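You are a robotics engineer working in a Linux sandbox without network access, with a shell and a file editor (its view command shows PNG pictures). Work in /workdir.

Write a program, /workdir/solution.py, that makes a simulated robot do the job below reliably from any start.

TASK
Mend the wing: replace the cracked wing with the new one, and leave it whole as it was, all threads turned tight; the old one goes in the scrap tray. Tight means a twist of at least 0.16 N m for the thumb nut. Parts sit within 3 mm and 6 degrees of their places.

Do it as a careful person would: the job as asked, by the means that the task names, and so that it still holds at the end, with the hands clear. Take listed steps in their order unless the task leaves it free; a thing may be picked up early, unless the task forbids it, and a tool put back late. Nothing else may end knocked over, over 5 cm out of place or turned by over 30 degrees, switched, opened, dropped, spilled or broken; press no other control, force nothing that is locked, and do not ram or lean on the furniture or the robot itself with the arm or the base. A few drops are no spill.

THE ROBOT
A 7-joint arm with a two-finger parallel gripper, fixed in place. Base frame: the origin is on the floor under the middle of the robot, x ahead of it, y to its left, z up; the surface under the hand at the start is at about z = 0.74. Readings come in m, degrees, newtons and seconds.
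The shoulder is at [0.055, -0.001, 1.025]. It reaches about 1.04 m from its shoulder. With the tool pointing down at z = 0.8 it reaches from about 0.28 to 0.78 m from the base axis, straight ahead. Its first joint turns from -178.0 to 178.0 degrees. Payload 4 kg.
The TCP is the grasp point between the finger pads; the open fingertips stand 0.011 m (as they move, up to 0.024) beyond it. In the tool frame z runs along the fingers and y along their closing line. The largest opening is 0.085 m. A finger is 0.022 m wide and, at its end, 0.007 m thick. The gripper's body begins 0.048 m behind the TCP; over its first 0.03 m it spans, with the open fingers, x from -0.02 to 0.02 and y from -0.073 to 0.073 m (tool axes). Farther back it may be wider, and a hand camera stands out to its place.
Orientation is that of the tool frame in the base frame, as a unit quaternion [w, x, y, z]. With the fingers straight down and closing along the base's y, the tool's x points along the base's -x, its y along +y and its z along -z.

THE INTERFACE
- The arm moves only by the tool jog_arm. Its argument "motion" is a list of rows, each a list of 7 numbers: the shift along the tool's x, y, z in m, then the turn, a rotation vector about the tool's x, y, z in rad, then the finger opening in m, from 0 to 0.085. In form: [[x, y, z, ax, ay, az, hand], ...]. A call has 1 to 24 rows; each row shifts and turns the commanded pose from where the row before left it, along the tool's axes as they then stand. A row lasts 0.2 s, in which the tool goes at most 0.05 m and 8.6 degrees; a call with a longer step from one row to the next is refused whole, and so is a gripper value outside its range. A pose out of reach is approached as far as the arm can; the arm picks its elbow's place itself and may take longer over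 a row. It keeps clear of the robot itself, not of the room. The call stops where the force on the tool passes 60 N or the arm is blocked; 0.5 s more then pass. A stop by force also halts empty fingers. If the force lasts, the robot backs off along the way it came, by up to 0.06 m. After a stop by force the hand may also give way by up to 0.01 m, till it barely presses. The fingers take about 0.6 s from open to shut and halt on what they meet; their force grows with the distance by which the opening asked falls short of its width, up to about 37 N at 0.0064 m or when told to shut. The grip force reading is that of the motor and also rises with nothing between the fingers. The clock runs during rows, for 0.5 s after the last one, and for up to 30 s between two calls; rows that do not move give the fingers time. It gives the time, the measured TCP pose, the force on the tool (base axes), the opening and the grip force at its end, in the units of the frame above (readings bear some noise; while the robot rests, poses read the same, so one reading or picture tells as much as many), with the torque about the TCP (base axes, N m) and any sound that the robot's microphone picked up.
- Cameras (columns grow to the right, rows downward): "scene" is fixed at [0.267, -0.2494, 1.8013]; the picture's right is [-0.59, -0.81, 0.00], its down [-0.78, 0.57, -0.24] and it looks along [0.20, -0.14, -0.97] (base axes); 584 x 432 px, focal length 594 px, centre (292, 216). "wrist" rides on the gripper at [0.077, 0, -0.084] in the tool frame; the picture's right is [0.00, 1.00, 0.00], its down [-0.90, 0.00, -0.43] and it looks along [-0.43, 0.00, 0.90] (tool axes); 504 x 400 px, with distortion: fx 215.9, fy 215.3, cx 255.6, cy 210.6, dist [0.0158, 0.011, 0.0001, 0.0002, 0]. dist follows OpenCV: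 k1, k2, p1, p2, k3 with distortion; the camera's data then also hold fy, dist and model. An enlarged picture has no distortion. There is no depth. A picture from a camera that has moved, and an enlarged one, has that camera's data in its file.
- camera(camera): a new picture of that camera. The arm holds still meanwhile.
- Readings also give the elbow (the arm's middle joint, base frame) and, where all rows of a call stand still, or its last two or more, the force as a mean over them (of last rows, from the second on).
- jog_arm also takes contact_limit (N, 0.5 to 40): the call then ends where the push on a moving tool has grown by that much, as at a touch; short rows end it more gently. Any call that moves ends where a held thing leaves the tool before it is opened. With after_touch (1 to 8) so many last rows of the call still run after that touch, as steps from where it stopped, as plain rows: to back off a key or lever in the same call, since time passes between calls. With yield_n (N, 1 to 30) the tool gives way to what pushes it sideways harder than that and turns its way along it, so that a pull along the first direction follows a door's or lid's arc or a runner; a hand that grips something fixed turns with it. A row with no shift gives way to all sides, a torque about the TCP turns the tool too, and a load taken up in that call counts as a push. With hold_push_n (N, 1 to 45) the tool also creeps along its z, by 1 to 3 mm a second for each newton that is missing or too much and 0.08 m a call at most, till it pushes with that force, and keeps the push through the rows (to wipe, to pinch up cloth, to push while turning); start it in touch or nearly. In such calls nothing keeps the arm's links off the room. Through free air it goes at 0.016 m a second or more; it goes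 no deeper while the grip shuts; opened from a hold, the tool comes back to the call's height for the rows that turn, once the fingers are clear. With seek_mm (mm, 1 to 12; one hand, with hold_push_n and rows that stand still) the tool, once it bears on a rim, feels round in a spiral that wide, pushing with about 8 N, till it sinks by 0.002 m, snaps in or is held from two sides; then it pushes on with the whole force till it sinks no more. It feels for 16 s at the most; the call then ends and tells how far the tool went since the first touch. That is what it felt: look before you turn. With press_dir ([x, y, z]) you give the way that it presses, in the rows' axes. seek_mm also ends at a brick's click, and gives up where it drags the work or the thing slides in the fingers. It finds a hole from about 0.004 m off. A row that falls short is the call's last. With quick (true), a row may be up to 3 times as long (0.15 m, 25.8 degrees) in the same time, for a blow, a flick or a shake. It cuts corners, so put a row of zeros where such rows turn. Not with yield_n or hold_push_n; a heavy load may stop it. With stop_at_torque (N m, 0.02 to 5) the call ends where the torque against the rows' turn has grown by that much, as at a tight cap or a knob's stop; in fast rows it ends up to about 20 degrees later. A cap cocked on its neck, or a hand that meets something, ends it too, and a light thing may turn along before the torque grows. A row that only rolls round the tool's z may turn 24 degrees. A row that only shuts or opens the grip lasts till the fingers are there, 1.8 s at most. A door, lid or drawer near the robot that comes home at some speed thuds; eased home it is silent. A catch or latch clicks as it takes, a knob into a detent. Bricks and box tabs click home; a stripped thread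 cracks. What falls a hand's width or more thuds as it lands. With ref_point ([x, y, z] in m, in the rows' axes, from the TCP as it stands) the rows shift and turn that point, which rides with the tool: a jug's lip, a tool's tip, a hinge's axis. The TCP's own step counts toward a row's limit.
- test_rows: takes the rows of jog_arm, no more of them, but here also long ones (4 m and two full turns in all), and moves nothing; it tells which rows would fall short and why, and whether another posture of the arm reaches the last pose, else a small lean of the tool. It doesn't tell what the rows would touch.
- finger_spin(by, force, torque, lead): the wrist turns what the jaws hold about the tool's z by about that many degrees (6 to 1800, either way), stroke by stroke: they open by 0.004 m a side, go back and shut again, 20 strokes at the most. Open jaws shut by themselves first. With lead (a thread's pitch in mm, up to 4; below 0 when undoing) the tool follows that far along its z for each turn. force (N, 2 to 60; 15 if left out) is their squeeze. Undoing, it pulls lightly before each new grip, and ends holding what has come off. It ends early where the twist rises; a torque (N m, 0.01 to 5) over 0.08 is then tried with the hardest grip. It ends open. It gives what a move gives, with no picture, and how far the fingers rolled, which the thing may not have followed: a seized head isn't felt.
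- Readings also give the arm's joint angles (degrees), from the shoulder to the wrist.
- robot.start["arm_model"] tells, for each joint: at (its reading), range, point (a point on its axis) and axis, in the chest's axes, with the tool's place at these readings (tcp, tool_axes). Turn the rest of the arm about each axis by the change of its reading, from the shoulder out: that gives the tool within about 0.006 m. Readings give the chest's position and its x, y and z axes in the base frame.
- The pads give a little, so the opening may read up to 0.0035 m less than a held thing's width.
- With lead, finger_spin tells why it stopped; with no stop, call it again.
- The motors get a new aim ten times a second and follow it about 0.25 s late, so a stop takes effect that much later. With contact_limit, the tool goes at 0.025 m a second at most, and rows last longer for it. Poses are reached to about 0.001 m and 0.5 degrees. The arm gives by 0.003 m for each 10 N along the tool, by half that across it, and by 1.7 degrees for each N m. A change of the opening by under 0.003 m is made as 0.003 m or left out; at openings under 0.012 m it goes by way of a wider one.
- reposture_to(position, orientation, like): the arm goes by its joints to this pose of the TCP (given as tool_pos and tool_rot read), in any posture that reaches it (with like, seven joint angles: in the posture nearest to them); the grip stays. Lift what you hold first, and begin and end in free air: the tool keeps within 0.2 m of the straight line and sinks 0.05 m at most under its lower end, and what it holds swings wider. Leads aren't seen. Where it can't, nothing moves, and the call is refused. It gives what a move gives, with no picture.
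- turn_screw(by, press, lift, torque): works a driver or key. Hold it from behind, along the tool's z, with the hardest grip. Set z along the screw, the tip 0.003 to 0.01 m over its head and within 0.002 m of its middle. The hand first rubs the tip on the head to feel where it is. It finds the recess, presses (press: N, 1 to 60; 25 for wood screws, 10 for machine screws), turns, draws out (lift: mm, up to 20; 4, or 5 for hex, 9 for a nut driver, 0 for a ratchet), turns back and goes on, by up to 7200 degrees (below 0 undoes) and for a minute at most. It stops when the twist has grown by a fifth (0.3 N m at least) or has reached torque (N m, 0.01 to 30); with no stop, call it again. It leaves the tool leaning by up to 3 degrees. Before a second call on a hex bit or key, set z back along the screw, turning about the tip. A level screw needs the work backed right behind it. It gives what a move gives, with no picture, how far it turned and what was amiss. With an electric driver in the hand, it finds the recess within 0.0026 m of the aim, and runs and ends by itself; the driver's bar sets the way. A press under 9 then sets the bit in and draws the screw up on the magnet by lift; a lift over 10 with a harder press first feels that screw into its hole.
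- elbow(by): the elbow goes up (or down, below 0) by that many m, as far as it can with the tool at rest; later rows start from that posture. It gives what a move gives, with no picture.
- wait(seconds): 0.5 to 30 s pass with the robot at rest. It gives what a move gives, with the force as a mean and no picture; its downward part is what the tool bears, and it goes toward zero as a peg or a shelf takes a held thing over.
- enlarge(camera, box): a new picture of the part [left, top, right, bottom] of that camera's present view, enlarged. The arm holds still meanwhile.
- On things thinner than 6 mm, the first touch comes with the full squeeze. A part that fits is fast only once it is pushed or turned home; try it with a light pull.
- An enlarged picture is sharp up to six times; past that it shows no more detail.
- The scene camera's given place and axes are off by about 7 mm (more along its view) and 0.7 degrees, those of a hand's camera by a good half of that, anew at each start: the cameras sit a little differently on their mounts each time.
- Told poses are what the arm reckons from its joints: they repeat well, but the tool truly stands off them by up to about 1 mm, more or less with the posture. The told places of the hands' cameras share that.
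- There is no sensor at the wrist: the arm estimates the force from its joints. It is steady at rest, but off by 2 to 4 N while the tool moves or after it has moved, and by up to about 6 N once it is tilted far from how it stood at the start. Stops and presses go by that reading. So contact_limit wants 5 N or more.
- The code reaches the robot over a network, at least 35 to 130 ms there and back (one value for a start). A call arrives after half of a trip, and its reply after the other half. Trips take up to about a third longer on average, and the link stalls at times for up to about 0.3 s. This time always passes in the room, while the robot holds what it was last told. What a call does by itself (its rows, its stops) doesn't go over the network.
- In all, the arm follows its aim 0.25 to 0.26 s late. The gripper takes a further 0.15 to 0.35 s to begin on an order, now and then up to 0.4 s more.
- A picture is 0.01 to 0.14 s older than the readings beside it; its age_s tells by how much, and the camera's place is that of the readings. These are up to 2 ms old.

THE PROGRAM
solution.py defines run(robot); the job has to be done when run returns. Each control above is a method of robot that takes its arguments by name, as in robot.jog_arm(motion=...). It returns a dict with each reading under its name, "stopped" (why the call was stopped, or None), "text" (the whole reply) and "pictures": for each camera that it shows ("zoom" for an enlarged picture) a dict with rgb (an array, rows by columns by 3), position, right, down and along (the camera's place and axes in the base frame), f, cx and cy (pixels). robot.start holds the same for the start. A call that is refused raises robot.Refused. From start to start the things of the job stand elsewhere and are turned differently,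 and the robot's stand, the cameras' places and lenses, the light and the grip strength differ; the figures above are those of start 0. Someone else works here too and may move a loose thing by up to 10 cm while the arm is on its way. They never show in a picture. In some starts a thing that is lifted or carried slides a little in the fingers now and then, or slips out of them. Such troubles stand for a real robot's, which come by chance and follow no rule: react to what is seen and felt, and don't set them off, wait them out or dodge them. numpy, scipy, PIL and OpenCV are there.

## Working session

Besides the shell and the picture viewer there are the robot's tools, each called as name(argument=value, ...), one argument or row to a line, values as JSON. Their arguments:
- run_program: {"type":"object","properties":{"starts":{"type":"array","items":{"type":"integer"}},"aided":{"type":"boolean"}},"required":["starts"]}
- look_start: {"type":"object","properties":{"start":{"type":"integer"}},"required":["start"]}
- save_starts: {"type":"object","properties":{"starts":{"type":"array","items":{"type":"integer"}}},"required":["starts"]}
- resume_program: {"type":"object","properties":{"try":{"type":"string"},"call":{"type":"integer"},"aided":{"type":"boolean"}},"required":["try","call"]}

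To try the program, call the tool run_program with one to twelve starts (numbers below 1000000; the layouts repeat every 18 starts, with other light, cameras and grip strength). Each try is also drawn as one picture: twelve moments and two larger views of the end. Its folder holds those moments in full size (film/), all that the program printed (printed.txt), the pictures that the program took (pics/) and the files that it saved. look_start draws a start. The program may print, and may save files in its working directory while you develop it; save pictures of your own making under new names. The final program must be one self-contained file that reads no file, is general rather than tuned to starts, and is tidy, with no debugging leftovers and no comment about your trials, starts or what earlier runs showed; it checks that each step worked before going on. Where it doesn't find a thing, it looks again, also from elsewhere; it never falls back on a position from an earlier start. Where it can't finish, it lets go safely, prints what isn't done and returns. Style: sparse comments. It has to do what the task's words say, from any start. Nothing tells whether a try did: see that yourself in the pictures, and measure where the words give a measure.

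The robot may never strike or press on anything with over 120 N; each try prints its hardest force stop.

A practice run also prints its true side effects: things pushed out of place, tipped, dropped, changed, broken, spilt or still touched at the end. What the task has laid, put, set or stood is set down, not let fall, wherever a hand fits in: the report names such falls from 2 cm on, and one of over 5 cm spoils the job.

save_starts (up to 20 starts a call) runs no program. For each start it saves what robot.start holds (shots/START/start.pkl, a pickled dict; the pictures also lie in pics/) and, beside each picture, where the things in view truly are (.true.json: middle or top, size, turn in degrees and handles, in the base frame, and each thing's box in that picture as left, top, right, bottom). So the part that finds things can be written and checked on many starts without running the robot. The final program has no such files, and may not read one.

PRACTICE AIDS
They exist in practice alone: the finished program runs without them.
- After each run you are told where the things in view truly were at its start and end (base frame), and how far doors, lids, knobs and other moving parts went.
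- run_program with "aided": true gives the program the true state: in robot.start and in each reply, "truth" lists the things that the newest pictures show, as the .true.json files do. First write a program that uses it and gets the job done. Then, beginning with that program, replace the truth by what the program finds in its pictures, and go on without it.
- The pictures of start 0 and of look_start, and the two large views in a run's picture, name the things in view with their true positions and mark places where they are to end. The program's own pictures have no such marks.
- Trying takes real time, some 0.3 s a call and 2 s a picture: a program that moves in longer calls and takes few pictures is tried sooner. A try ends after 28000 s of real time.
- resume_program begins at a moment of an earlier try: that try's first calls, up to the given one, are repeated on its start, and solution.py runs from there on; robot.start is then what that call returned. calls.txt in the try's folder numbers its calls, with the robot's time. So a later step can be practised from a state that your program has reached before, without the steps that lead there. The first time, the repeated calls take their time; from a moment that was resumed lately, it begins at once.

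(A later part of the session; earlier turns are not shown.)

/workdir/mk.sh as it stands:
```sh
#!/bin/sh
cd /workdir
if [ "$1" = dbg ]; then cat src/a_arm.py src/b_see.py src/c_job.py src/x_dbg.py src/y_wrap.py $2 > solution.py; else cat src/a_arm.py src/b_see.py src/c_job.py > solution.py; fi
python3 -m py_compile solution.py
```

```bash
cd /workdir && sed -n 1,380p src/c_job.py
```

```text
# Heights over the table
WING_SEAT, CLAMP_SEAT, NUT_SEAT, NUT_LOOSE, STUD_TOP, TRAY_FLOOR = 0.070, 0.072, 0.0762, 0.0825, 0.088, 0.004
TRAVEL = 0.15

STUDS = (0.032, -0.032)
PITCH = 0.001
SWING = 30              # degrees each way at which the fingers still clear the clamp's knob
TIGHT = 0.16
TOUCH, BUMP = 6, 15
WRIST = 155
WIDE = 0.085


class Lost(Trouble):
    """A part is not where, or not held as, it was thought to be."""


class Part:
    """Frame: the middle of the underside, x lengthwise, y to the rear.

    The usual grip closes along y with the fingertips at hold. A part that lies badly is pinched along x instead,
    with the fingertips bite deep beyond pinch, from any roll within open_side."""
    squeeze, sure, snags, rolls = 0.0, 0.18, 0, ()

    def __init__(self, name, tint):
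        self.name, self.tint, self.pose = name, tint, None

    def resting(self, spot, R):
        """The pose, turned by R, in which the part lies on that spot."""
        return Pose(spot + (abs(R[2]) @ self.size * UP - self.size[2] * R[:, 2]) / 2, R)

    @property
    def lies_badly(self):
        return self.pose.tilt > 35 or self.snags % 3 == 2


class Nut(Part):
    outline, at_hand, whole, play = NUT, NUT, WHOLE_NUT, "xyz"
    size, grain, yaws, rolls = (0.024, 0.024, 0.014), 0.001, [0], [90]
    hold, width, opening, squeeze = (0, 0, 0.0018), 0.0235, 0.031, 0.012
    pinch, bite, pinch_width, open_side = (0, 0, 0.009), 0.004, 0.0235, (-180, 180)
    twist = 0.0

    @property
    def lies_badly(self):
        return self.pose.tilt > 35


class Clamp(Part):
    outline, at_hand, whole, play = CLAMP, CLAMP_AT_HAND, WHOLE_CLAMP, "xyzbc"
    size, grain, yaws, rolls = (0.092, 0.022, 0.016), 0.002, range(0, 180, 5), [108]
    hold, width, opening = (0, 0, 0.0056), 0.014, 0.026
    pinch, bite, pinch_width, open_side = (0, 0, 0.017), 0.011, 0.022, (-90, 90)


class Wing(Part):
    outline, at_hand, whole, play, sure = WING, WING_AT_HAND, WHOLE_WING, "xyzbc", 0.35
    size, grain, yaws, rolls = (0.221, 0.086, 0.038), 0.004, range(0, 360, 4), range(-120, 106, 15)
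    hold, width, opening = (0, 0.0394, 0.0165), 0.0025, 0.016
    pinch, bite, pinch_width, open_side = (0.1091, 0, 0.019), 0.004, 0.0025, (-85, 45)


class Tray(Part):
    outline = TRAY
    size, grain, yaws = (0.275, 0.15, 0.036), 0.005, range(0, 180, 4)


class Job:
    def __init__(self, robot):
        self.robot = robot
        self.arm = Arm(robot)
        self.eye = Eye(robot, self.arm)
        self.table = 0.74
        self.mount = self.work_yaw = None
        self.held = self.grasp = None
        self.nuts = [Nut("first nut", "yellow"), Nut("second nut", "yellow")]
        self.clamp = Clamp("clamp", "black")
        self.old_wing, self.new_wing = Wing("cracked wing", "beige"), Wing("new wing", "orange")
        self.tray = Tray("scrap tray", "red")

    # Getting about

    @property
    def tool(self):
        return Pose(self.arm.pos, self.arm.rot)

    def go(self, p, R=None, **options):
        arrived = self.arm.move(p, R, **options)
        self.check_held()
        if not arrived:
            raise Lost("the arm was stopped on its way")

    def descend(self, p, R):
        """Feels for obstacles on the way. The force is noisy, so only a second stop counts."""
        if not self.arm.move(p, R, step=0.01, rest=2, contact_limit=BUMP):
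            self.check_held()
            self.go(p, R, step=0.01, rest=2, contact_limit=BUMP)

    def travel(self, p, R, hand=None):
        """Up to a height that clears the work, then over; ends at p or above it."""
        arm, level, step = self.arm, self.table + TRAVEL, 0.015 if self.held else 0.035
        if arm.p[2] < level - 0.003:
            self.go(at_height(arm.p, level), step=0.01 if self.held else step)
        for again in (False, True):
            if again or arm.twisted:
                arm.move(at_height(arm.p, max(arm.p[2], self.table + 0.32)), step=step)
                arm.untwist()
            arrived = arm.move(at_height(p, max(level, p[2])), R, hand, step, rest=2)
            self.check_held()
            if arrived:
                return arm.lift_elbow()
        raise Lost("the arm was stopped on its way")

    def camera_to(self, place, yaw, lean, hand=None):
        R = pointing_down(yaw) @ turn([0, np.radians(lean), 0])
        self.travel(place - R @ self.eye.in_tool.pose.p, R, None if self.held else hand)

    def survey(self, x=0.0, y=-0.13):
        self.camera_to(self.mount.at(x, y, 0.49), self.mount.yaw + 90, 20, WIDE)
        return self.eye.whole()

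    # Finding things

    def spot_mount(self, view):
        """The grey wing with its two nuts, which tells it from the leaflet's orange ones."""
        fits = []
        for nut in patches(view, "yellow", self.table + STUD_TOP, 0.00045)[:12]:
            guesses = [Pose(at_height(nut, self.table + WING_SEAT) - x * heading(yaw), about_z(yaw))
                       for yaw in Wing.yaws for x in STUDS]
            pose, score = MOUNTED_WING.search([view], guesses, 0.004, 0.004, keep=2)
            floor = np.array([[pose.at(x, -0.02, 0) for x in (-0.05, 0, 0.05)]])
            if score > 0.35 and view.share("orange", floor) < 0.5:
                fits.append((score, pose))
        return max(fits, key=lambda fit: fit[0])[1] if fits else None

    def find_mount(self):
        scene = View(self.robot.start["pictures"]["scene"])
        seen = self.spot_mount(scene)
        ahead = bearing((seen.p if seen else scene.on_plane(scene.middle, self.table)) - self.arm.shoulder)
        self.arm.unwind()
        for aside, out in ((0, 0.5), (25, 0.54), (-25, 0.54), (-60, 0.5), (0, 0.44), (60, 0.5)):
            place = at_height(self.arm.shoulder + out * heading(ahead + aside), self.table + 0.49)
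            self.camera_to(place, ahead + aside, 22, WIDE)
            wing = self.spot_mount(self.eye.whole())
            if wing:
                view = self.eye.zoom(wing.p, 0.13)
                wing, score = MOUNTED_WING.search([view], [wing, wing.turned(180)], 0.004, 0.002)
                if score > 0.3:
                    self.mount = wing.raised(-WING_SEAT)
                    self.work_yaw = min((wing.yaw, wing.yaw + 180), key=lambda y: abs(self.arm.wrist_angle(wing.p, y)))
                    return
        raise Trouble("the mounted wing was not found")

    def calibrate(self):
        """Looks at the nuts from several sides and solves for the mount's place and the camera's error together."""
        views, side = [], np.sign(wrap(self.work_yaw - self.mount.yaw - 90))
        for yaw, lean, ahead, y, height in ((-90, 0, 0.03, 0.0, 0.15), (-90, 20, -0.02, -0.08, 0.17),
                                            (-125, 0, 0.05, 0.0, 0.2), (-20, 32, 0.0, -0.08, 0.19),
                                            (125, 10, 0.02, -0.04, 0.24), (90, 25, -0.03, 0.0, 0.17),
                                            (90, 0, 0.03, -0.08, 0.15), (90, -18, 0.075, 0.01, 0.125)):
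            yaw = self.mount.yaw + 90 + side * yaw
            self.camera_to(self.mount.at(0, y, STUD_TOP + height) + ahead * heading(yaw), yaw, lean)
            views.append(self.eye.zoom([self.mount.at(x, 0, STUD_TOP) for x in STUDS], 0.03))
        first = self.mount

        def misses(state):
            self.mount, self.eye.fix[:] = Pose(first.p + state[:3], first.R @ turn(state[3] * UP)), state[4:]
            off = [(view.project(self.mount.at(*top)) - pixel) / view.scale(self.mount.at(*top)) / 0.0001
                   for view, top, pixel in sightings]
            return np.concatenate(off + [state[4:7] / 0.005, state[7:] / 0.01])

        state, height = np.zeros(10), Nut.size[2]
        for radius in (0.024, 0.003):
            fits = [(view, x, *NUT.search([view], [self.seat_of(NUT_SEAT, x)], radius, 0.001, "xy"))
                    for view in views for x in STUDS]
            sightings = [(view, (x, 0, NUT_SEAT + height), view.project(nut.at(0, 0, height)))
                         for view, x, nut, score in fits if score > 0.2]
            state = least_squares(misses, state, x_scale=0.001, loss="soft_l1").x
            error = np.median(abs(misses(state)))
        if len(sightings) < 10 or error > 3:
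            raise Trouble("the nuts could not be measured")
        self.table = self.mount.p[2]
        self.old_wing.pose, self.clamp.pose = self.seat_of(WING_SEAT), self.seat_of(CLAMP_SEAT)
        for nut, x in zip(self.nuts, STUDS):
            nut.pose = self.seat_of(NUT_SEAT, x)

    def seat_of(self, height, x=0.0):
        return Pose(self.mount.at(x, 0, height), self.mount.R)

    def twins(self, part):
        return [nut for nut in self.nuts if part in self.nuts and nut is not part]

    def sightings(self, part, view):
        places = patches(view, part.tint, self.table + part.size[2] / 2, part.size[0] * part.size[1])
        others = [view.in_line(nut.pose.at(0, 0, 0.007), self.table + 0.007) for nut in self.twins(part)]
        places = [p for p in places if -0.38 < self.mount.local(p)[1] < 0.09 + 0.3 * part.size[0]
                  and 0.22 < flat(p - self.arm.shoulder) < 0.88 and all(flat(p - other) > 0.012 for other in others)]
        return sorted(places, key=lambda p: flat(p - part.pose.p)) if part.pose else places

    def leads(self, part):
        """Places worth a close look: where the part last was, then what the surveys turn up."""
        if part.pose:
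            yield at_height(part.pose.p, self.table)
        for x, y in ((0, -0.13), (-0.22, -0.15), (0.22, -0.15), (0, -0.22)):
            yield from self.sightings(part, self.survey(x, y))[:3]

    def by_mount(self, place):
        return (abs(self.mount.local(place)[:2]) < (0.16, 0.11)).all()

    def close_views(self, part, place):
        """Two pictures of the place, and the spots in them that are worth a search."""
        height, margin = 0.23 + 0.45 * part.size[0], 0.03 + 0.55 * part.size[0]
        x, y, _ = self.mount.local(place)
        self.camera_to(self.mount.at(x, min(y - 0.15 * height, 0.0), height), self.work_yaw, 8)
        view = self.eye.whole()
        place = view.in_line(place, self.table + part.size[2] / 2)
        spots = [place] + [p for p in self.sightings(part, view) if 0.01 < flat(p - place) < 0.03 + 0.4 * part.size[0]][:1]
        span = spots + [view.in_line(spot, self.table + STUD_TOP) for spot in spots if self.by_mount(spot)]
        views = [self.eye.zoom(span, margin)]
        self.camera_to(self.mount.at(x, y + (0.3 if y < -0.12 else -0.55) * height, height), self.work_yaw, 8)
        return views + [self.eye.zoom(span, margin)], spots

    def way_up(self, views, pose):
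        """A nut's two ends look alike but for the collar underneath."""
        over, _ = WHOLE_NUT.refine(views, pose.then(Pose(0.016 * UP, about_x(180))), "xyzab", 0.001)
        return over if COLLAR.merit(views, over) > 0.05 else pose

    def fits(self, part, views, spots):
        """Poses that the part may have on the lines of sight to these spots; ordinary ones first."""
        def search(outline, Rs, heights, free):
            guesses = [part.resting(at_height(views[0].in_line(spot, z + abs(R[2]) @ part.size / 2), z), R)
                       for R in Rs for z in self.table + np.array(heights) for spot in spots]
            return outline.search(views, guesses, 0.015 + 4 * part.grain, part.grain, free)

        for heights in ([0.0], np.arange(3 * part.grain, 0.09, 3 * part.grain)):
            pose, score = search(part.outline, map(about_z, part.yaws), heights, "xyzc")
            tilted, better = part.outline.refine(views, pose, "xyzabc", part.grain)
            if 4 < tilted.tilt < 35 and better > score + 0.03:
                pose = tilted
            elif abs(pose.p[2] - self.table) < 0.003:
                pose, _ = part.outline.refine(views, Pose(at_height(pose.p, self.table), pose.R), coarse=0.0005)
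            yield self.way_up(views, pose) if isinstance(part, Nut) else pose
        for roll in part.rolls:
            Rs = [about_z(yaw) @ about_x(roll) for yaw in range(0, 360, 6)]
            yield search(part.whole, Rs, [0.0, CLAMP_SEAT] if self.by_mount(place) else [0.0], "xyzabc")[0]

    def merit(self, part, views, pose):
        """How likely the pose is. The other nut and the other wing have the same shape but do not count."""
        def share(tint):
            inside = pose.at(0, 0, part.size[2] / 8) + 0.75 * part.outline.points[None] @ pose.R.T
            return max(view.share(tint, inside) for view in views)

        if (pose.p[2] < self.table - 0.004 or any(np.linalg.norm(pose.p - nut.pose.p) < 0.012 for nut in self.twins(part))
                or isinstance(part, Wing) and (share("orange") > 0.5) != (part is self.new_wing)):
            return 0.0
        merit = (part.outline if pose.tilt < 35 else part.whole).merit(views, pose)
        return merit - 0.1 * (isinstance(part, Nut) and share("yellow") < 0.15)

    def locate(self, part):
        best, found, tried = 0.04, None, []
        for lead in self.leads(part):
            if any(flat(lead - place) < 0.012 for place in tried[1:]):
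                continue
            tried.append(lead)
            views, spots = self.close_views(part, lead)
            for pose in self.fits(part, views, spots):
                merit = self.merit(part, views, pose)
                if merit > best:
                    best, found = merit, pose
                if best > 0.15:
                    part.pose = found
                    return
        if not found:
            raise Trouble(f"the {part.name} was not found")
        part.pose = found

    def at_hand(self, part, guesses, radius, free):
        """Fits the part, at or in the fingers, to a new picture."""
        guess = guesses[0]
        outline = part.at_hand if guess.R[:, 0] @ self.arm.rot[:, 0] > 0 else part.at_hand.mirrored()
        view = self.eye.zoom(guess.p + np.clip(outline.points, -0.04, 0.04) @ guess.R.T, 0.012)
        return outline.search([view], guesses, radius, 0.001, free, keep=2)

    # Handling parts

    def check_held(self):
        if self.held and self.arm.width < max(0.0012, self.held.width - 0.005):
            part, self.held = self.held, None
            part.pose = self.tool.then(self.grasp)
            raise Lost(f"the {part.name} slipped out of the fingers")

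    def measure_grasp(self, free=None):
        """Parts may slide in the fingers, so their place in the hand is measured anew."""
        guesses = [self.tool.then(self.grasp).raised(dz) for dz in np.arange(-0.011, 0.005, 0.001)]
        pose, score = self.at_hand(self.held, guesses, 0.0 if free else 0.002, free or self.held.play)
        if score > 0.15:
            self.grasp = self.tool.inverse().then(pose)
        elif not free:
            raise Lost(f"the {self.held.name} has shifted in the hand")

    def grip_pose(self, part, yaw):
        return part.pose.then(Pose(part.hold + TIPS * UP, pointing_down(yaw)))

    def grip_yaw(self, part, goal):
        """The tool's turn on the part that suits the wrist both here and at the goal."""
        def cost(yaw):
            here = self.arm.wrist_angle(part.pose.at(*part.hold), part.pose.yaw + yaw)
            there = self.arm.wrist_angle(goal.p, goal.yaw + yaw if isinstance(part, Wing) else self.work_yaw)
            return abs(here - there) + 1000 * (abs(here) > WRIST)
        first = self.work_yaw - part.pose.yaw + (0, 90, 45, 135)[part.snags % 4] if isinstance(part, Nut) else 0
        return min((first, first + 180), key=cost)

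    def hover(self, grip, opening):
        above = grip.then(Pose(-0.02 * UP, np.eye(3)))
        self.travel(above.p, above.R, opening)
        self.descend(above.p, above.R)

    def take(self, part, grip, width):
        """Goes in to the grip, shuts the fingers and lifts the part off what it lies on."""
        arm = self.arm
        if any(arm.move(grip.p, grip.R, step=0.004, rest=1, contact_limit=TOUCH + 1) for _ in range(2)):
            arm.settle(grip.p, grip.R, 0.0007, 3)
        elif np.linalg.norm(arm.pos - grip.p) < 0.004:
            arm.rise(0.002)
        else:
            raise Lost(f"the fingers met something at the {part.name}")
        arm.fingers(part.squeeze)
        if abs(arm.width - width) > min(0.003, 0.6 * width):
            raise Lost(f"the {part.name} was not gripped")
        self.held, self.grasp = part, self.tool.inverse().then(part.pose)
        clear = arm.p + (0.022 if part.pose.p[2] > self.table + 0.02 else 0.006) * UP
        for _ in range(3):
            lifted = arm.move(clear, step=0.003, contact_limit=TOUCH + 2)
            self.check_held()
            if lifted:
                part.snags = 0
                return
        self.release()
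        raise Lost(f"the {part.name} does not lift")

    def pick(self, part, goal):
        yaw = self.grip_yaw(part, goal)
        part.snags += 1
        self.hover(self.grip_pose(part, yaw), part.opening)
        free, radius, sure = ("xy" if isinstance(part, Nut) else "xyc"), 0.006, part.sure
        if isinstance(part, Wing) and np.linalg.norm(part.pose.p - self.seat_of(WING_SEAT).p) < 0.004:
            free, radius, sure = "yc", 0.0, 0.1      # the studs hide the bores
        pose, score = self.at_hand(part, [part.pose], radius, free)
        if score < sure:
            raise Lost(f"the {part.name} is not where it was")
        part.pose = pose
        self.take(part, self.grip_pose(part, yaw), part.width)

    def pinch(self, part):
        """Takes a part that lies badly; returns the lean of the hand, camera up, that would set it upright."""
        pose, attempt = part.pose, part.snags
        part.snags += 1
        if isinstance(part, Nut):
            across = np.cross(UP, pose.R[:, 2]) if pose.tilt < 160 else heading(self.work_yaw + 90 + 90 * attempt)
            pose = part.pose = pose.turned(bearing(across @ pose.R))
        head_start = 25 * np.sign(pose.roll) * (abs(pose.roll) > 120 and not self.by_mount(pose.p))
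        roll = np.clip(pose.roll - head_start, *part.open_side)
        ends = sorted((pose.at(*np.multiply(part.pinch, (side, 1, 1))) for side in (1, -1)),
                      key=lambda end: flat(end - self.arm.shoulder))
        point, R = ends[attempt % 2], pose.R @ about_x(-roll) @ pointing_down(-90 if roll > 0 else 90)
        lean = abs(roll)
        if abs(self.arm.wrist_angle(point, yaw_and_lean(R)[0])) > WRIST:
            R, lean = R @ about_z(180), 0
        floor = pose.p[2] - part.resting(np.zeros(3), pose.R).p[2]
        bite = min(part.bite, (point[2] - floor - 0.001 - FINGER / 2 * abs(R[2, 0])) / -R[2, 2])
        grip = Pose(point + (bite - TIPS) * R[:, 2], R)
        self.hover(grip, max(part.opening, part.pinch_width + 0.008))
        self.take(part, grip, part.pinch_width)
        return lean

    def shift(self, spot, yaw, lean):
        """Sets the pinched part down on spot with the hand turned and leant like this."""
        target = self.held.resting(spot, pointing_down(yaw) @ turn([0, np.radians(lean), 0]) @ self.grasp.R)
```

```bash
cd /workdir && sed -n 380,740p src/c_job.py
```

```text
        target = self.held.resting(spot, pointing_down(yaw) @ turn([0, np.radians(lean), 0]) @ self.grasp.R)
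        self.go(at_height(self.arm.p, self.table + 0.2), step=0.01)
        self.travel(*self.tool_for(target.raised(0.14)))
        self.set_down(target, 0.016)

    def set_right(self, part):
        """Brings a part that lies badly to a free place and, a quarter turn at a time, onto its underside."""
        for _ in range(4):
            if not part.lies_badly:
                return
            spot = self.free_spot(part, 0.1, part.size[0] - 0.02)
            lean = self.pinch(part)
            self.shift(spot.p, self.work_yaw, min(lean, 55) if lean < 165 else 0)
            self.locate(part)
        raise Lost(f"the {part.name} does not lie upright")

    def tool_for(self, target):
        """The tool's pose, leant if need be, that puts the held part at target."""
        R = level = target.R @ self.grasp.R.T
        for _ in range(3):
            R = self.arm.reaching(target.p - R @ self.grasp.p, level)
        return target.p - R @ self.grasp.p, R

    def nearest_turn(self, target, yaw):
        """target, turned as the held part's symmetry allows so that the tool comes nearest to yaw."""
        change = wrap(yaw - bearing((target.R @ self.grasp.R.T)[:, 0]))
        if isinstance(self.held, Nut):
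            return target.turned(change)
        return target.turned(180) if isinstance(self.held, Clamp) and abs(change) > 90 else target

    def lower(self, z):
        """Lowers the held part until it bears on something; returns how far above z it stopped."""
        for _ in range(2):
            gap = self.tool.then(self.grasp).p[2] - z
            self.arm.rise(-gap - 0.002, step=0.002, rest=1, contact_limit=TOUCH)
            self.check_held()
            if self.tool.then(self.grasp).p[2] - z > 0.002:
                self.measure_grasp("z")
            gap = self.tool.then(self.grasp).p[2] - z
            if gap < 0.002:
                break
        return gap

    def release(self):
        part, self.held = self.held, None
        part.pose = self.tool.then(self.grasp)
        self.arm.fingers(part.opening)
        self.arm.rise(0.025, step=0.01)

    def set_down(self, target, clearance):
        self.travel(*self.tool_for(target))
        self.descend(*self.tool_for(target.raised(clearance)))
        if self.lower(target.p[2]) > 0.012:
            raise Lost(f"something is in the way of the {self.held.name}")
        self.release()

    def over_studs(self, target, yaw):
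        """Brings the held part down over the studs to target; it stays in the fingers."""
        target = self.nearest_turn(target, yaw)
        above = target.raised(self.table + STUD_TOP + 0.004 - target.p[2])
        self.travel(*self.tool_for(above))
        self.go(*self.tool_for(above.raised(0.01)), rest=2)
        self.measure_grasp()
        for shift in [np.zeros(3)] + [r * heading(way) for r in (0.001, 0.002) for way in (0, 120, 240, 180, 300, 60)]:
            aim = Pose(above.at(*shift), above.R)
            self.go(*self.tool_for(aim), step=0.005, rest=2)
            self.measure_grasp()
            self.arm.settle(*self.tool_for(aim), 0.0004)
            gap = self.lower(target.p[2])
            if gap < 0.0025:
                return
            self.go(self.arm.p + (above.p[2] - target.p[2] - gap) * UP, step=0.003)
        raise Lost(f"the {self.held.name} does not go over the stud")

    # Parking

    def clutter(self, view, points):
        """Which of these points on the table show anything but bare table."""
        pixels = view.project(points)
        tinted = sum(colour(view.rgb, tint) for tint in ("red", "orange", "yellow"))
        busy = (tinted > 0) | (np.linalg.norm(view.edges(1.5), axis=2) > 0.3)
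        return view.sample((~busy).astype(np.float32), pixels) < 0.5

    def free_spot(self, part, length, depth=0.004):
        """A bare place on the table, with room for the fingers round a patch of this size."""
        view = self.survey()
        x, y = np.mgrid[-0.4:0.4:0.004, -0.38:0.14:0.004]
        points = self.mount.p + np.dstack([x, y, 0 * x]) @ self.mount.R.T
        itself = np.zeros(x.shape, bool)
        for z in part.pose.at(0, 0, part.size[2] / 2)[2] + np.linspace(-0.5, 0.5, 5) * part.size[1]:
            inside = part.pose.local(view.in_line(points, z)) - part.size[2] / 2 * UP
            itself |= (abs(inside) < np.array(part.size) / 2 + 0.01).all(2)
        taken = (self.clutter(view, points) & ~itself) | ((abs(x) < 0.12) & (y > -0.09)) | (y < -0.36) | (abs(x) > 0.39)
        taken = ndi.maximum_filter(taken, (round(length / 0.004), round(depth / 0.004)))
        room = np.minimum(ndi.distance_transform_edt(~taken) * 0.004, 0.055)
        reach = np.linalg.norm((points - self.arm.shoulder)[..., :2], axis=2)
        merit = np.where((reach > 0.27) & (reach < 0.68) & (y < 0) & (room > 0.025), room - 0.08 * np.hypot(x, y + 0.16), -1)
        if merit.max() == -1:
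            raise Trouble(f"there is no room to put the {part.name} down")
        return Pose(points.reshape(-1, 3)[merit.argmax()], self.mount.R)

    def park(self, spot):
        part = self.held
        for _ in range(3):
            spot = self.nearest_turn(spot, self.work_yaw)
            self.travel(*self.tool_for(spot))
            view = self.eye.whole()
            x, y = np.mgrid[-0.03:0.05:0.004, -0.04:0.04:0.004]
            below = spot.p + np.dstack([x, y, 0 * x]) @ about_z(self.work_yaw).T
            if view.share("red", below) + view.share("orange", below) < 0.03:
                return self.set_down(spot, 0.016)
            spot = self.free_spot(part, part.size[0])
        raise Trouble(f"there is no room to put the {part.name} down")

    # Threads

    def nut_height(self, x):
        """How far the nut on that stud stands above its seat, seen from the hand around it."""
        guesses = [self.seat_of(NUT_SEAT + dz, x) for dz in np.arange(-0.002, 0.013, 0.001)]
        pose, score = self.at_hand(Nut, guesses, 0.0, "z")
        if score < 0.12:
            raise Lost("the nut is not on its stud")
        return pose.p[2] - self.table - NUT_SEAT

    def around_nut(self, x, height, yaw):
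        """Sets the open fingers round the nut, by way of a lift if they are not nearly there."""
        arm = self.arm
        p, R = self.mount.at(x, 0, NUT_SEAT + height + 0.004 + TIPS), pointing_down(self.work_yaw + yaw)
        if arm.hand != Nut.opening:
            arm.fingers(Nut.opening)
        for attempt in range(3):
            if attempt or np.linalg.norm(arm.pos - p) > 0.004 or arm.push > 10:
                if flat(arm.pos - p) > 0.02:
                    self.travel(p, R)
                else:
                    arm.move(at_height(arm.p, p[2] + 0.016), step=0.005)
                arm.move(p + 0.016 * UP, R, rest=1)
                arm.settle(p + 0.016 * UP, R, 0.001)
                arm.move(p, R, step=0.004, rest=1, contact_limit=TOUCH + 1)
                if np.linalg.norm(arm.pos - p) > 0.004:
                    continue
            if arm.settle(p, R, 0.0008, 4):
                return
        raise Lost("the fingers do not get round the nut")

    def spin(self, x, height, way, strokes):
        """way: 1 undoes, -1 does up."""
        dz = way * PITCH * 2 * SWING / 360
        for stroke in range(strokes):
            self.around_nut(x, max(0.0, height + stroke * dz), -way * SWING)
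            self.arm.jog([[0] * 6 + [Nut.squeeze]] + self.arm.rolls(2 * way * SWING, dz, Nut.squeeze)
                         + [[0] * 6 + [Nut.opening]] + self.arm.rolls(-2 * way * SWING, 0, Nut.opening))

    def lifts_off(self, x, height):
        arm = self.arm
        self.around_nut(x, height, -SWING)
        arm.fingers(Nut.squeeze)
        before = arm.pos[2]
        arm.rise(0.003, step=0.002, rest=1)
        free = arm.pos[2] - before > 0.0018 and self.nut_height(x) > height + 0.0015
        arm.rise(-0.003, step=0.002)
        arm.fingers(Nut.opening)
        return free

    def unscrew(self, nut, x):
        self.around_nut(x, 0.0, -SWING)
        height = self.nut_height(x)
        for _ in range(20):
            left = (NUT_LOOSE - NUT_SEAT - height) / PITCH * 360 / (2 * SWING)
            self.spin(x, height, 1, int(np.clip(left + 3, 3, 9)))
            before, height = height, self.nut_height(x)
            nut.pose = self.seat_of(NUT_SEAT + height, x)
            if height > 0.003 and (left < 7 or height - before < 0.0003) and self.lifts_off(x, height):
                return
        raise Trouble(f"the {nut.name} does not come off")

    def twist(self, x, yaw):
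        """Turns the nut on with the hardest grip; returns the twist that it bears at rest."""
        arm = self.arm
        self.around_nut(x, 0.0, yaw)
        arm.fingers(0.0)
        arm.jog(arm.rolls(-12, 0, 0.0))
        loaded = arm.reading["moment"][2]
        arm.fingers(Nut.opening)
        return loaded - arm.reading["moment"][2]

    def screw_down(self, nut, x):
        height = self.nut_height(x)
        stalls = 0
        while height > 0.0006:
            self.spin(x, height, -1, int(np.clip(height / PITCH * 360 / (2 * SWING), 2, 9)))
            before, height = height, self.nut_height(x)
            stalls += before - height < 0.0002
            if stalls and height < 0.0015:
                break
            if stalls > 3:
                raise Trouble(f"the {nut.name} does not run down its thread")
        nut.pose = self.seat_of(NUT_SEAT, x)
        twists = [0.0]
        for _ in range(10):
            self.spin(x, 0.0, -1, 2)
            twists.append(max(self.twist(x, yaw) for yaw in (SWING, SWING - 10, SWING - 20)))
            nut.twist = sorted(twists)[-2]
            if nut.twist > 1.25 * TIGHT:
                break
        self.arm.rise(0.025, step=0.01)

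    # The steps

    def persist(self, part, step, look=True):
        """Runs a step that moves a part; if the part goes astray, finds it and begins the step again."""
        for _ in range(9):
            try:
                if look:
                    self.locate(part)
                return step()
            except Lost as lost:
                print(f"Trying again: {lost}.")
                self.let_go()
                look = True
        raise Trouble(f"the {part.name} keeps going astray")

    def put_aside(self, part):
        def step():
            self.set_right(part)
            spot = self.free_spot(part, part.size[0])
            self.pick(part, spot)
            self.park(spot)
        self.persist(part, step, look=False)

    def take_off_nuts(self):
        for nut, x in zip(self.nuts, STUDS):
            self.unscrew(nut, x)
            self.put_aside(nut)

    def take_off_clamp(self):
        self.put_aside(self.clamp)

    def in_tray(self):
        wing = self.tray.pose.inverse().then(self.old_wing.pose)
        ends = wing.p + np.array(both_ends(110, WING_END)) / 1000 @ wing.R.T
        return (abs(ends[..., :2]) < (0.138, 0.075)).all() and ends[..., 2].min(1).max() < 0.01

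    def follow_tray(self):
        """Looks past the held wing, in case the tray has been moved."""
        views = [self.eye.whole()]
        _, unmoved = TRAY_PAST_WING.refine(views, self.tray.pose, coarse=0.001)
        guesses = [self.tray.pose.turned(yaw) for yaw in range(-40, 41, 4)]
        pose, score = TRAY_PAST_WING.search(views, guesses, 0.12, Tray.grain)
        if score > max(0.35, unmoved + 0.1):
            self.tray.pose = pose

    def scrap_old_wing(self, look=False):
        def bed():
            turned = abs(wrap(self.tray.pose.yaw - self.mount.yaw)) > 90
            return self.tray.pose.turned(180 * turned).raised(TRAY_FLOOR)

        def step():
            self.locate(self.tray)
            if self.in_tray():
                return
            if self.old_wing.lies_badly:
                lean = self.pinch(self.old_wing)
                self.shift(bed().p, bed().yaw + 90, min(lean, 45))
            else:
                self.pick(self.old_wing, bed())
                self.travel(*self.tool_for(bed().then(Pose((0, -0.1, 0), np.eye(3)))))
                self.follow_tray()
                self.set_down(bed(), 0.045)
            self.locate(self.old_wing)
            self.locate(self.tray)
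            if not self.in_tray():
                raise Lost("the cracked wing is not in the tray")
        self.persist(self.old_wing, step, look)

    def check_seated(self, part, seat):
        views, _ = self.close_views(part, seat.p)
        part.pose, score = part.outline.refine(views, seat, "xyzabc")
        if score < 0.2 or np.linalg.norm(part.pose.p - seat.p) > 0.0035 or part.pose.tilt > 5:
            raise Lost(f"the {part.name} does not sit in its place")

    def fit(self, part, seat):
        def step():
            self.set_right(part)
            self.pick(part, seat)
            if isinstance(part, Wing):
                x, y, _ = self.mount.local(self.arm.p)
                if y > -0.06:
                    self.travel(self.mount.at(x, -0.08, 0), self.arm.R)
            self.over_studs(seat, self.work_yaw)
            self.release()
            self.check_seated(part, seat)
        self.persist(part, step)

    def fit_wing(self):
        self.fit(self.new_wing, self.seat_of(WING_SEAT))

    def fit_clamp(self):
        self.fit(self.clamp, self.seat_of(CLAMP_SEAT))

    def fit_nut(self, nut, x):
        seat = self.seat_of(NUT_LOOSE, x)

        def step():
            self.set_right(nut)
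            if flat(nut.pose.p - seat.p) > 0.003 or nut.pose.p[2] > seat.p[2] + 0.002:
                self.pick(nut, seat)
                self.over_studs(seat, self.work_yaw + SWING)
                self.held, nut.pose = None, seat
                self.arm.jog(self.arm.rolls(-2 * SWING, -0.001, Nut.squeeze) + [[0] * 6 + [Nut.opening]]
                             + self.arm.rolls(2 * SWING, 0.002, Nut.opening) + [[0] * 6 + [Nut.opening]])
            self.screw_down(nut, x)
        self.persist(nut, step)

    def fit_nuts(self):
        for nut, x in zip(self.nuts, STUDS):
            self.fit_nut(nut, x)

    def check_all(self):
        self.scrap_old_wing(look=True)
        self.check_seated(self.new_wing, self.seat_of(WING_SEAT))
        for nut in self.nuts:
            print(f"The {nut.name} bears {nut.twist:.2f} N m.")
            if nut.twist < TIGHT:
                raise Trouble(f"the {nut.name} did not come tight")

    def let_go(self):
        """Sets what is held down, back on the table if it came from there, and lifts the hand clear."""
        arm = self.arm
        if self.held and self.held.pose.p[2] < self.table + 0.002 and self.by_mount(arm.p):
            with contextlib.suppress(Trouble):
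                self.set_down(self.held.pose, 0.016)
        if self.held:
            if arm.push < BUMP:
                arm.rise(self.table - self.tool.then(self.grasp).p[2] - 0.002, step=0.004, contact_limit=TOUCH)
            self.release()
        elif arm.hand < arm.width:
            arm.fingers(min(WIDE, max(0.016, arm.width + 0.008)))
        arm.move(at_height(arm.p, max(arm.p[2], self.table + TRAVEL)), step=0.015)


def run(robot):
    job = Job(robot)
    steps = [("find the mount", job.find_mount), ("measure the mount", job.calibrate),
             ("take off the nuts", job.take_off_nuts), ("take off the clamp", job.take_off_clamp),
             ("scrap the cracked wing", job.scrap_old_wing), ("fit the new wing", job.fit_wing),
             ("fit the clamp", job.fit_clamp), ("fit and tighten the nuts", job.fit_nuts),
             ("check the work", job.check_all)]
    for done, (_, step) in enumerate(steps):
        try:
            step()
        except (Trouble, robot.Refused) as trouble:
            print(f"Stopped: {trouble}. Not done: {', '.join(name for name, _ in steps[done:])}.")
            job.let_go()
            return
    job.survey()
    print("The wing is replaced and both nuts are tight.")
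```

```bash
cd /workdir && cat src/x_dbg.py src/y_wrap.py src/z_chaos.py ch.py lg.py v/m2.py v/flip.py; python3 -m pyflakes --version
```

```text
import pickle, time
class Spy:
    def __init__(s, robot):
        s.r=robot; s.start=dict(robot.start); s.Refused=robot.Refused; s.n=0; s.calls=0; s.truth={}; s.tag=''; s.last=robot.start
        s.log=open('log.txt','w')
        if 'arm_model' not in s.start:
            s.start['arm_model']={'point': [[0.06, 0.0, -0.1284], [0.0548, -0.0012, 0.0], [0.0633, -0.0679, 0.1995], [0.0843, -0.1318, 0.3989], [0.1328, -0.3307, 0.3594], [0.1545, -0.4324, 0.3394], [0.1548, -0.4328, 0.1719]],'tcp': [0.1548, -0.4331, 0.0299]}
        s.note(robot.start)
        if 'wrist' not in s.start.get('pictures',{}) or 'tool_pos' not in s.start:
            s.last=robot.wait(seconds=0.5); s.start.update({k:v for k,v in s.last.items() if k!='pictures'}); s.start['pictures']=robot.camera(camera='wrist')['pictures']
    def note(s,r):
        s.things=r.get('truth',[])
    def get(s,name): return [t for t in s.things if t['name']==name and 'centre' in t]
    def tr(s):
        return ' '.join('%s%s y%s t%s'%(t['name'][:5],t['centre'],t['yaw'],t['tilt']) for t in s.things if t['name'] in('thumb nut','wing clamp','new wing','cracked wing') or 'spacer' in t['name'])
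    def jog_arm(s,**k): return s.moved(s.r.jog_arm(**k))
    def elbow(s,**k): print('   ELBOW',k,file=s.log); return s.moved(s.r.elbow(**k))
    def wait(s,**k): return s.moved(s.r.wait(**k))
    def reposture_to(s,**k): print('   REPOSTURE',k,file=s.log); return s.moved(s.r.reposture_to(**k))
    def moved(s,r):
        s.last=r; s.note(r); s.calls+=1
        R=Rot.from_quat(np.roll(r['tool_rot'],-1)).as_matrix(); y,l=yaw_and_lean(R)
        ex={a:v for a,v in r.items() if not a.startswith('stopped') and a not in ('clock','tool_pos','tool_rot','contact_force','mean force','moment','width','grasp_force','stops so far','stopped','text','truth','pictures','elbow','joint angles','chest position','chest axes',"joints allow a turn about the tool's z of")}
        print(s.tag,r['clock'],r['tool_pos'],'y%.1f l%.1f'%(y,np.degrees(np.linalg.norm(l))),'F',r['contact_force'],'Mz',r['moment'][2],'w',r['width'],r['grasp_force'],'J'+','.join('%.0f'%j for j in r['joint angles']),(r['stopped'] or '')[:150],ex or '','|',s.tr(),file=s.log,flush=True)
        return r
    def keep(s,r,kind):
        s.note(r); s.n+=1; s.calls+=1
        P=dict(list(r['pictures'].values())[0]); P['reading']={k:v for k,v in s.last.items() if k not in('pictures','truth','text')}; P['truth']=s.things
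        name='p%03d_%s_%s'%(s.n,s.tag,kind); pickle.dump(P,open(name+'.pkl','wb')); print('   PIC',name,file=s.log)
        return r
    def camera(s,**k): return s.keep(s.r.camera(**k),k['camera'][0])
    def enlarge(s,**k): return s.keep(s.r.enlarge(**k),'z')
    def __getattr__(s,a): return getattr(s.r,a)

_run=run
def _fmt(x):
    if isinstance(x,Pose): return 'P(%s y%.1f t%.1f)'%(np.round(x.p,4).tolist(),x.yaw,x.tilt)
    if isinstance(x,Part): return x.name
    if isinstance(x,np.ndarray): return str(np.round(x,4).tolist()) if x.size<4 else '..'
    if isinstance(x,(float,np.floating)): return '%.4f'%x
    if isinstance(x,tuple): return '('+','.join(map(_fmt,x))+')'
    if isinstance(x,(list,View,type)) or callable(x): return '..'
    return str(x)
def _trace(S):
    def deco(n,f):
        def g(self,*a,**k):
            old=S.tag; S.tag=n; print('> ',n,_fmt(a),file=S.log,flush=True)
            try:
                r=f(self,*a,**k)
                ex=''
                if n in('measure_grasp','pick'): ex=_fmt(self.grasp)+' world '+_fmt(self.tool.then(self.grasp))
                if n in('locate','check_seated'): ex=_fmt(a[0].pose)
                if n in('calibrate','find_mount'): ex=_fmt(self.mount)+' fix '+str(self.eye.fix.round(5).tolist())
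                print('< ',n,_fmt(r),ex,'|',S.tr(),file=S.log,flush=True); return r
            except Exception as e:
                print('! ',n,repr(e),'|',S.tr(),file=S.log,flush=True); raise
            finally:
                S.tag=old
                if n in('calibrate','unscrew','put_aside','scrap_old_wing','fit','screw_down'):
                    pickle.dump(dict(clock=S.last['clock'],fix=self.eye.fix.tolist(),table=float(self.table),work_yaw=float(self.work_yaw),hand=self.arm.hand,
                      poses=[None if p is None else (p.p.tolist(),p.R.tolist()) for p in [self.mount]+[q.pose for q in self.nuts+[self.clamp,self.old_wing,self.new_wing,self.tray]]]),open('state_%04d_%s.pk'%(S.calls,n),'wb'))
        return g
    for n in 'find_mount spot_mount calibrate locate at_hand measure_grasp pick lower set_down over_studs free_spot park nut_height spin lifts_off unscrew twist screw_down put_aside scrap_old_wing check_seated fit let_go survey pinch shift set_right take'.split():
        if hasattr(Job,n): setattr(Job,n,deco(n,getattr(Job,n)))
    f0=Job.merit
    def merit(self,part,views,p):
        m=f0(self,part,views,p); print('   fit',_fmt(p),'r%.0f merit %.3f'%(p.roll,m),file=S.log,flush=True); return m
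    Job.merit=merit
    f=Outline.search
    def g(self,*a,**k):
        t=time.time(); r=f(self,*a,**k)
        if S.tag not in('calibrate','at_hand'): print('   search',len(self.points),_fmt(r),'%.1fs'%(time.time()-t),file=S.log)
        return r
    Outline.search=g
def run(robot):
    S=Spy(robot); _trace(S); _run(S)

import os,random
def run(robot):
    S=Spy(robot); _trace(S); job=Job(S)
    rnd=random.Random(os.urandom(8))
    key=min(STATES,key=lambda k:abs(k[0]-robot.start['clock'])+100*np.linalg.norm(np.array(k[1])-S.start['tool_pos']))
    st=STATES[key]; stage=st['stage']
    job.eye.fix[:]=st['fix']; job.table=st['table']; job.work_yaw=st['work_yaw']; job.arm.hand=st['hand']
    job.eye.in_tool.told_place=job.eye.in_tool.told_axes@np.array(st['off'])
    P=[None if p is None else Pose(p[0],np.array(p[1])) for p in st['poses']]
    job.mount=P[0]
    for q,p in zip(job.nuts+[job.clamp,job.old_wing,job.new_wing,job.tray],P[1:]): q.pose=p
    left=[rnd.uniform(*RANGE)]; S.d0=left[0]; S.left=left; jog=S.jog_arm
    names={'first nut':'thumb nut','second nut':'thumb nut','clamp':'wing clamp'}
    def where(part): return [(job.mount.local(np.array(t['centre'])).round(3).tolist(),round(wrap(t['yaw']-job.mount.yaw)),t['tilt']) for t in S.get(names.get(part.name,part.name))]
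    def chaos(motion,**k):
        if job.held and left[0]>0:
            for i,row in enumerate(motion):
                left[0]-=np.linalg.norm(row[:3])
                if left[0]<=0:
                    if i: jog(motion=motion[:i])
                    w=max(0.012,job.held.width+0.004)
                    jog(motion=[r[:6]+[w] for r in motion[i:i+2]])
                    r=dict(jog(motion=[[0]*6+[row[6]]])); r['stopped']='test drop'
                    print('DROP',job.held.name,'after %.3f'%S.d0,'at',job.mount.local(np.array(r['tool_pos'])).round(3).tolist(),'->',where(job.held)); return r
        return jog(motion=motion,**k)
    S.jog_arm=chaos
    try: STAGE(job,stage); print('OK stage',stage)
    except (Trouble,robot.Refused) as e: print('FAILED stage',stage,e); job.let_go()
    job.survey(); print([where(p) for p in ([job.nuts[0]] if stage in(1,3,8,9) else [job.clamp] if stage in (4,7) else [job.old_wing,job.new_wing])])
def STAGE(job,stage):
    if stage in(1,3):
        job.put_aside(job.nuts[stage//2])
    if stage==4: job.take_off_clamp()
    if stage==5: job.scrap_old_wing()
    if stage==6: job.fit_wing()
    if stage==7: job.fit_clamp()
    if stage in(8,9): job.fit_nut(job.nuts[stage-8],STUDS[stage-8])
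import sys,os
exec(open('tl.py').read())
# ch.py lo hi [more.py]: builds the drop test
ST={}
for r in sorted(glob.glob('runs/019_*')):
    row=[]; L=[l for l in open(r+'/log.txt') if ' Mz ' in l]
    for i,f in enumerate(sorted(glob.glob(r+'/state*'))[:10]):
        st=pickle.load(open(f,'rb')); st['stage']=i; st['off']=off_of(r).tolist(); st['hand']=float(st['hand'])
        l=[l for l in L if l.split('[')[0].split()[-1]==str(st['clock'])][0]
        ST[st['clock'],tuple(eval(l[l.index('['):l.index(']')+1]))]=st; row.append('%d:%d'%(i,int(f.split('_')[2])))
    if len(sys.argv)==1: print(r[5:],*row)
if len(sys.argv)>1:
    open('v/extra.py','w').write('\nSTATES=%r\nRANGE=(%s,%s)\n'%(ST,sys.argv[1],sys.argv[2])+open('src/z_chaos.py').read()+''.join(open(f).read() for f in sys.argv[3:]))
    os.system('./mk.sh dbg v/extra.py')
import sys,re
# lg.py run tagregex [from] [to] [things regex]
L=[l.rstrip() for l in open(f'runs/{sys.argv[1]}/log.txt') if re.match(sys.argv[2],l)]
a=int(sys.argv[3]) if len(sys.argv)>3 else 0; b=int(sys.argv[4]) if len(sys.argv)>4 and sys.argv[4]!='e' else None
for l in L[a:b]:
    h,_,t=l.partition('|'); k=sys.argv[5] if len(sys.argv)>5 else 'NONE'
    print(re.sub(r'(?<!\d)0\.','.',(h+' '.join(m for m in re.findall(r'\w[\w ]{4}\[.*?\] y\S+ t\S+',t) if re.match(k,m)))).replace(', ',','))

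def STAGE(job,stage):
    S=job.robot; rnd=random.Random(os.urandom(8)); part={6:job.new_wing,7:job.clamp,8:job.nuts[0]}[stage]
    name={6:'new wing',7:'wing clamp',8:'thumb nut'}[stage]
    seat={6:job.seat_of(WING_SEAT),7:job.seat_of(CLAMP_SEAT),8:job.seat_of(NUT_LOOSE,0.032)}[stage]
    for i in range(7):
        def step():
            job.set_right(part); job.pick(part,seat)
        job.persist(part,step)
        t=job.nearest_turn(Pose(at_height(seat.at(rnd.uniform(-.03,.01),rnd.uniform(-.07,0),0),job.table+0.1),seat.R),job.work_yaw)
        job.travel(*job.tool_for(t)); job.held=None; part.pose=job.tool.then(job.grasp); job.arm.fingers(max(0.012,part.width+0.004)); S.wait(seconds=2)
        print('DROP',job.mount.local(part.pose.p).round(3).tolist(),[(job.mount.local(np.array(t['centre'])).round(3).tolist(),t['tilt']) for t in S.get(name) if stage<8 or flat(t['centre']-job.nuts[1].pose.p)>.01])
        job.locate(part); job.put_aside(part) if stage>6 else None

def STAGE(job,stage):
    S=job.robot
    def tr(n,name): print('  ->',n.pose.at(0,0,n.size[2]/2).round(3),round(n.pose.tilt),[(t['centre'],t['tilt']) for t in S.get(name)])
    if stage==7:
        n=job.clamp; job.locate(n)
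        spot=job.free_spot(n,0.1,0.07); R=pointing_down(n.pose.yaw+90)
        if abs(job.arm.wrist_angle(n.pose.p,n.pose.yaw+90))>90: R=R@about_z(180)
        R=R@turn([0,-0.42,0]); g=Pose(n.pose.at(0,0,0.0098)-TIPS*R[:,2],R); job.hover(g,0.03); job.take(n,g,0.022)
        job.shift(spot.p+0.012*UP,job.work_yaw,70); job.locate(n); tr(n,'wing clamp')
        job.fit_clamp(); tr(n,'wing clamp')
    if stage==6:
        n=job.new_wing; job.locate(n); job.pick(n,job.mount); job.set_down(job.seat_of(WING_SEAT+0.006).then(Pose((0,0.035,0),np.eye(3))),0.02) if 0 else None
        t=job.seat_of(0.092).then(Pose((0,0.035,0),np.eye(3))); job.travel(*job.tool_for(t)); job.go(*job.tool_for(t)); job.lower(job.table+WING_SEAT); job.release()
        job.locate(n); tr(n,'new wing'); job.fit_wing(); tr(n,'new wing')
    if stage==5:
        n=job.old_wing; job.pick(n,job.mount); job.arm.rise(0.01); job.go(job.arm.p+job.mount.R@[0,0.035,0]); job.lower(job.table+WING_SEAT); job.release()
        job.scrap_old_wing(True); tr(n,'cracked wing')
python3.13: No module named pyflakes
```

```bash
cd /workdir && sed -i 's/\[0.0, CLAMP_SEAT\] if self.by_mount(place) else/[0.0, CLAMP_SEAT] if self.by_mount(spots[0]) else/' src/c_job.py && cat > names.py <<'E'
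import symtable,builtins,ast,sys,re
src=open('solution.py').read()
top=symtable.symtable(src,'s','exec')
G={s.get_name() for s in top.get_symbols() if s.is_assigned() or s.is_imported() or s.is_namespace()}|set(dir(builtins))
used=set()
def walk(t):
    for s in t.get_symbols():
        if s.is_global() and s.is_referenced():
            used.add(s.get_name())
            if s.get_name() not in G: print('UNDEFINED',t.get_name(),s.get_name())
    for c in t.get_children(): walk(c)
walk(top)
tree=ast.parse(src)
attrs={n.attr for n in ast.walk(tree) if isinstance(n,ast.Attribute)}
names={n.id for n in ast.walk(tree) if isinstance(n,ast.Name) and isinstance(n.ctx,ast.Load)}
for c in tree.body:
    if isinstance(c,ast.ClassDef):
        defs={f.name for f in c.body if isinstance(f,ast.FunctionDef)}
        for d in defs-attrs:
            if not d.startswith('__'): print('unused method',c.name,d)
        if c.name in('Job','Arm','Eye','View','Outline'):
            st={n.attr for n in ast.walk(c) if isinstance(n,ast.Attribute) and isinstance(n.ctx,ast.Store)}
            for n in ast.walk(c):
                if isinstance(n,ast.Attribute) and isinstance(n.value,ast.Name) and n.value.id=='self' and n.attr not in defs|st: print('NO ATTR',c.name,n.attr)
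for g in G-set(dir(builtins))-names-{'run'}: print('unused global',g)
E
./mk.sh && python3 names.py && python3 ch.py 900 1000 v/m2.py
```

```text
(no output)
```

resume_program(
  try="019_start22",
  call=290,
  aided=true,
)

```text
start 22: the program ran to its end; ended at 1105 s after 154 calls; force stops 0; side effects: none; picture: runs/048_start22/film.png
truly, at the start (base frame, m): new wing middle [0.512, -0.494, 0.759], turned 96.0 degrees; wing clamp middle [0.3, -0.575, 0.82], turned -180.0 degrees; thumb nut middle [0.332, -0.575, 0.823], turned -180.0 degrees; thumb nut middle [0.268, -0.575, 0.823], turned -180.0 degrees; cracked wing middle [0.3, -0.576, 0.829], turned -180.0 degrees; scrap top [0.003, -0.487, 0.744], turned 179.0 degrees; scrap tray middle [0.003, -0.487, 0.758], turned 179.0 degrees; wing leaflet middle [0.265, -0.78, 0.873], turned 168.0 degrees
truly, at the end (base frame, m): new wing middle [0.3, -0.576, 0.829], turned 180.0 degrees; wing clamp middle [0.283, -0.465, 0.749], turned -174.0 degrees; thumb nut middle [0.3, -0.327, 0.747], turned -1.0 degrees; thumb nut middle [0.301, -0.407, 0.747], turned 105.0 degrees; cracked wing middle [0.001, -0.489, 0.763], turned 179.0 degrees; scrap top [0.003, -0.487, 0.744], turned 179.0 degrees
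DROP [-0.001, -0.015, 0.121] [([0.017, -0.11, 0.009], 108)]
Trying again: the fingers met something at the clamp.
Trying again: the arm was stopped on its way.
Trying again: the fingers met something at the clamp.
Trying again: the fingers met something at the clamp.
Trying again: the fingers met something at the clamp.
Trying again: the fingers met something at the clamp.
Trying again: the fingers met something at the clamp.
Trying again: the arm was stopped on its way.
Trying again: the fingers met something at the clamp.
FAILED stage 7 the clamp keeps going astray
[[([0.017, -0.11, 0.009], 6, 108)]]
```

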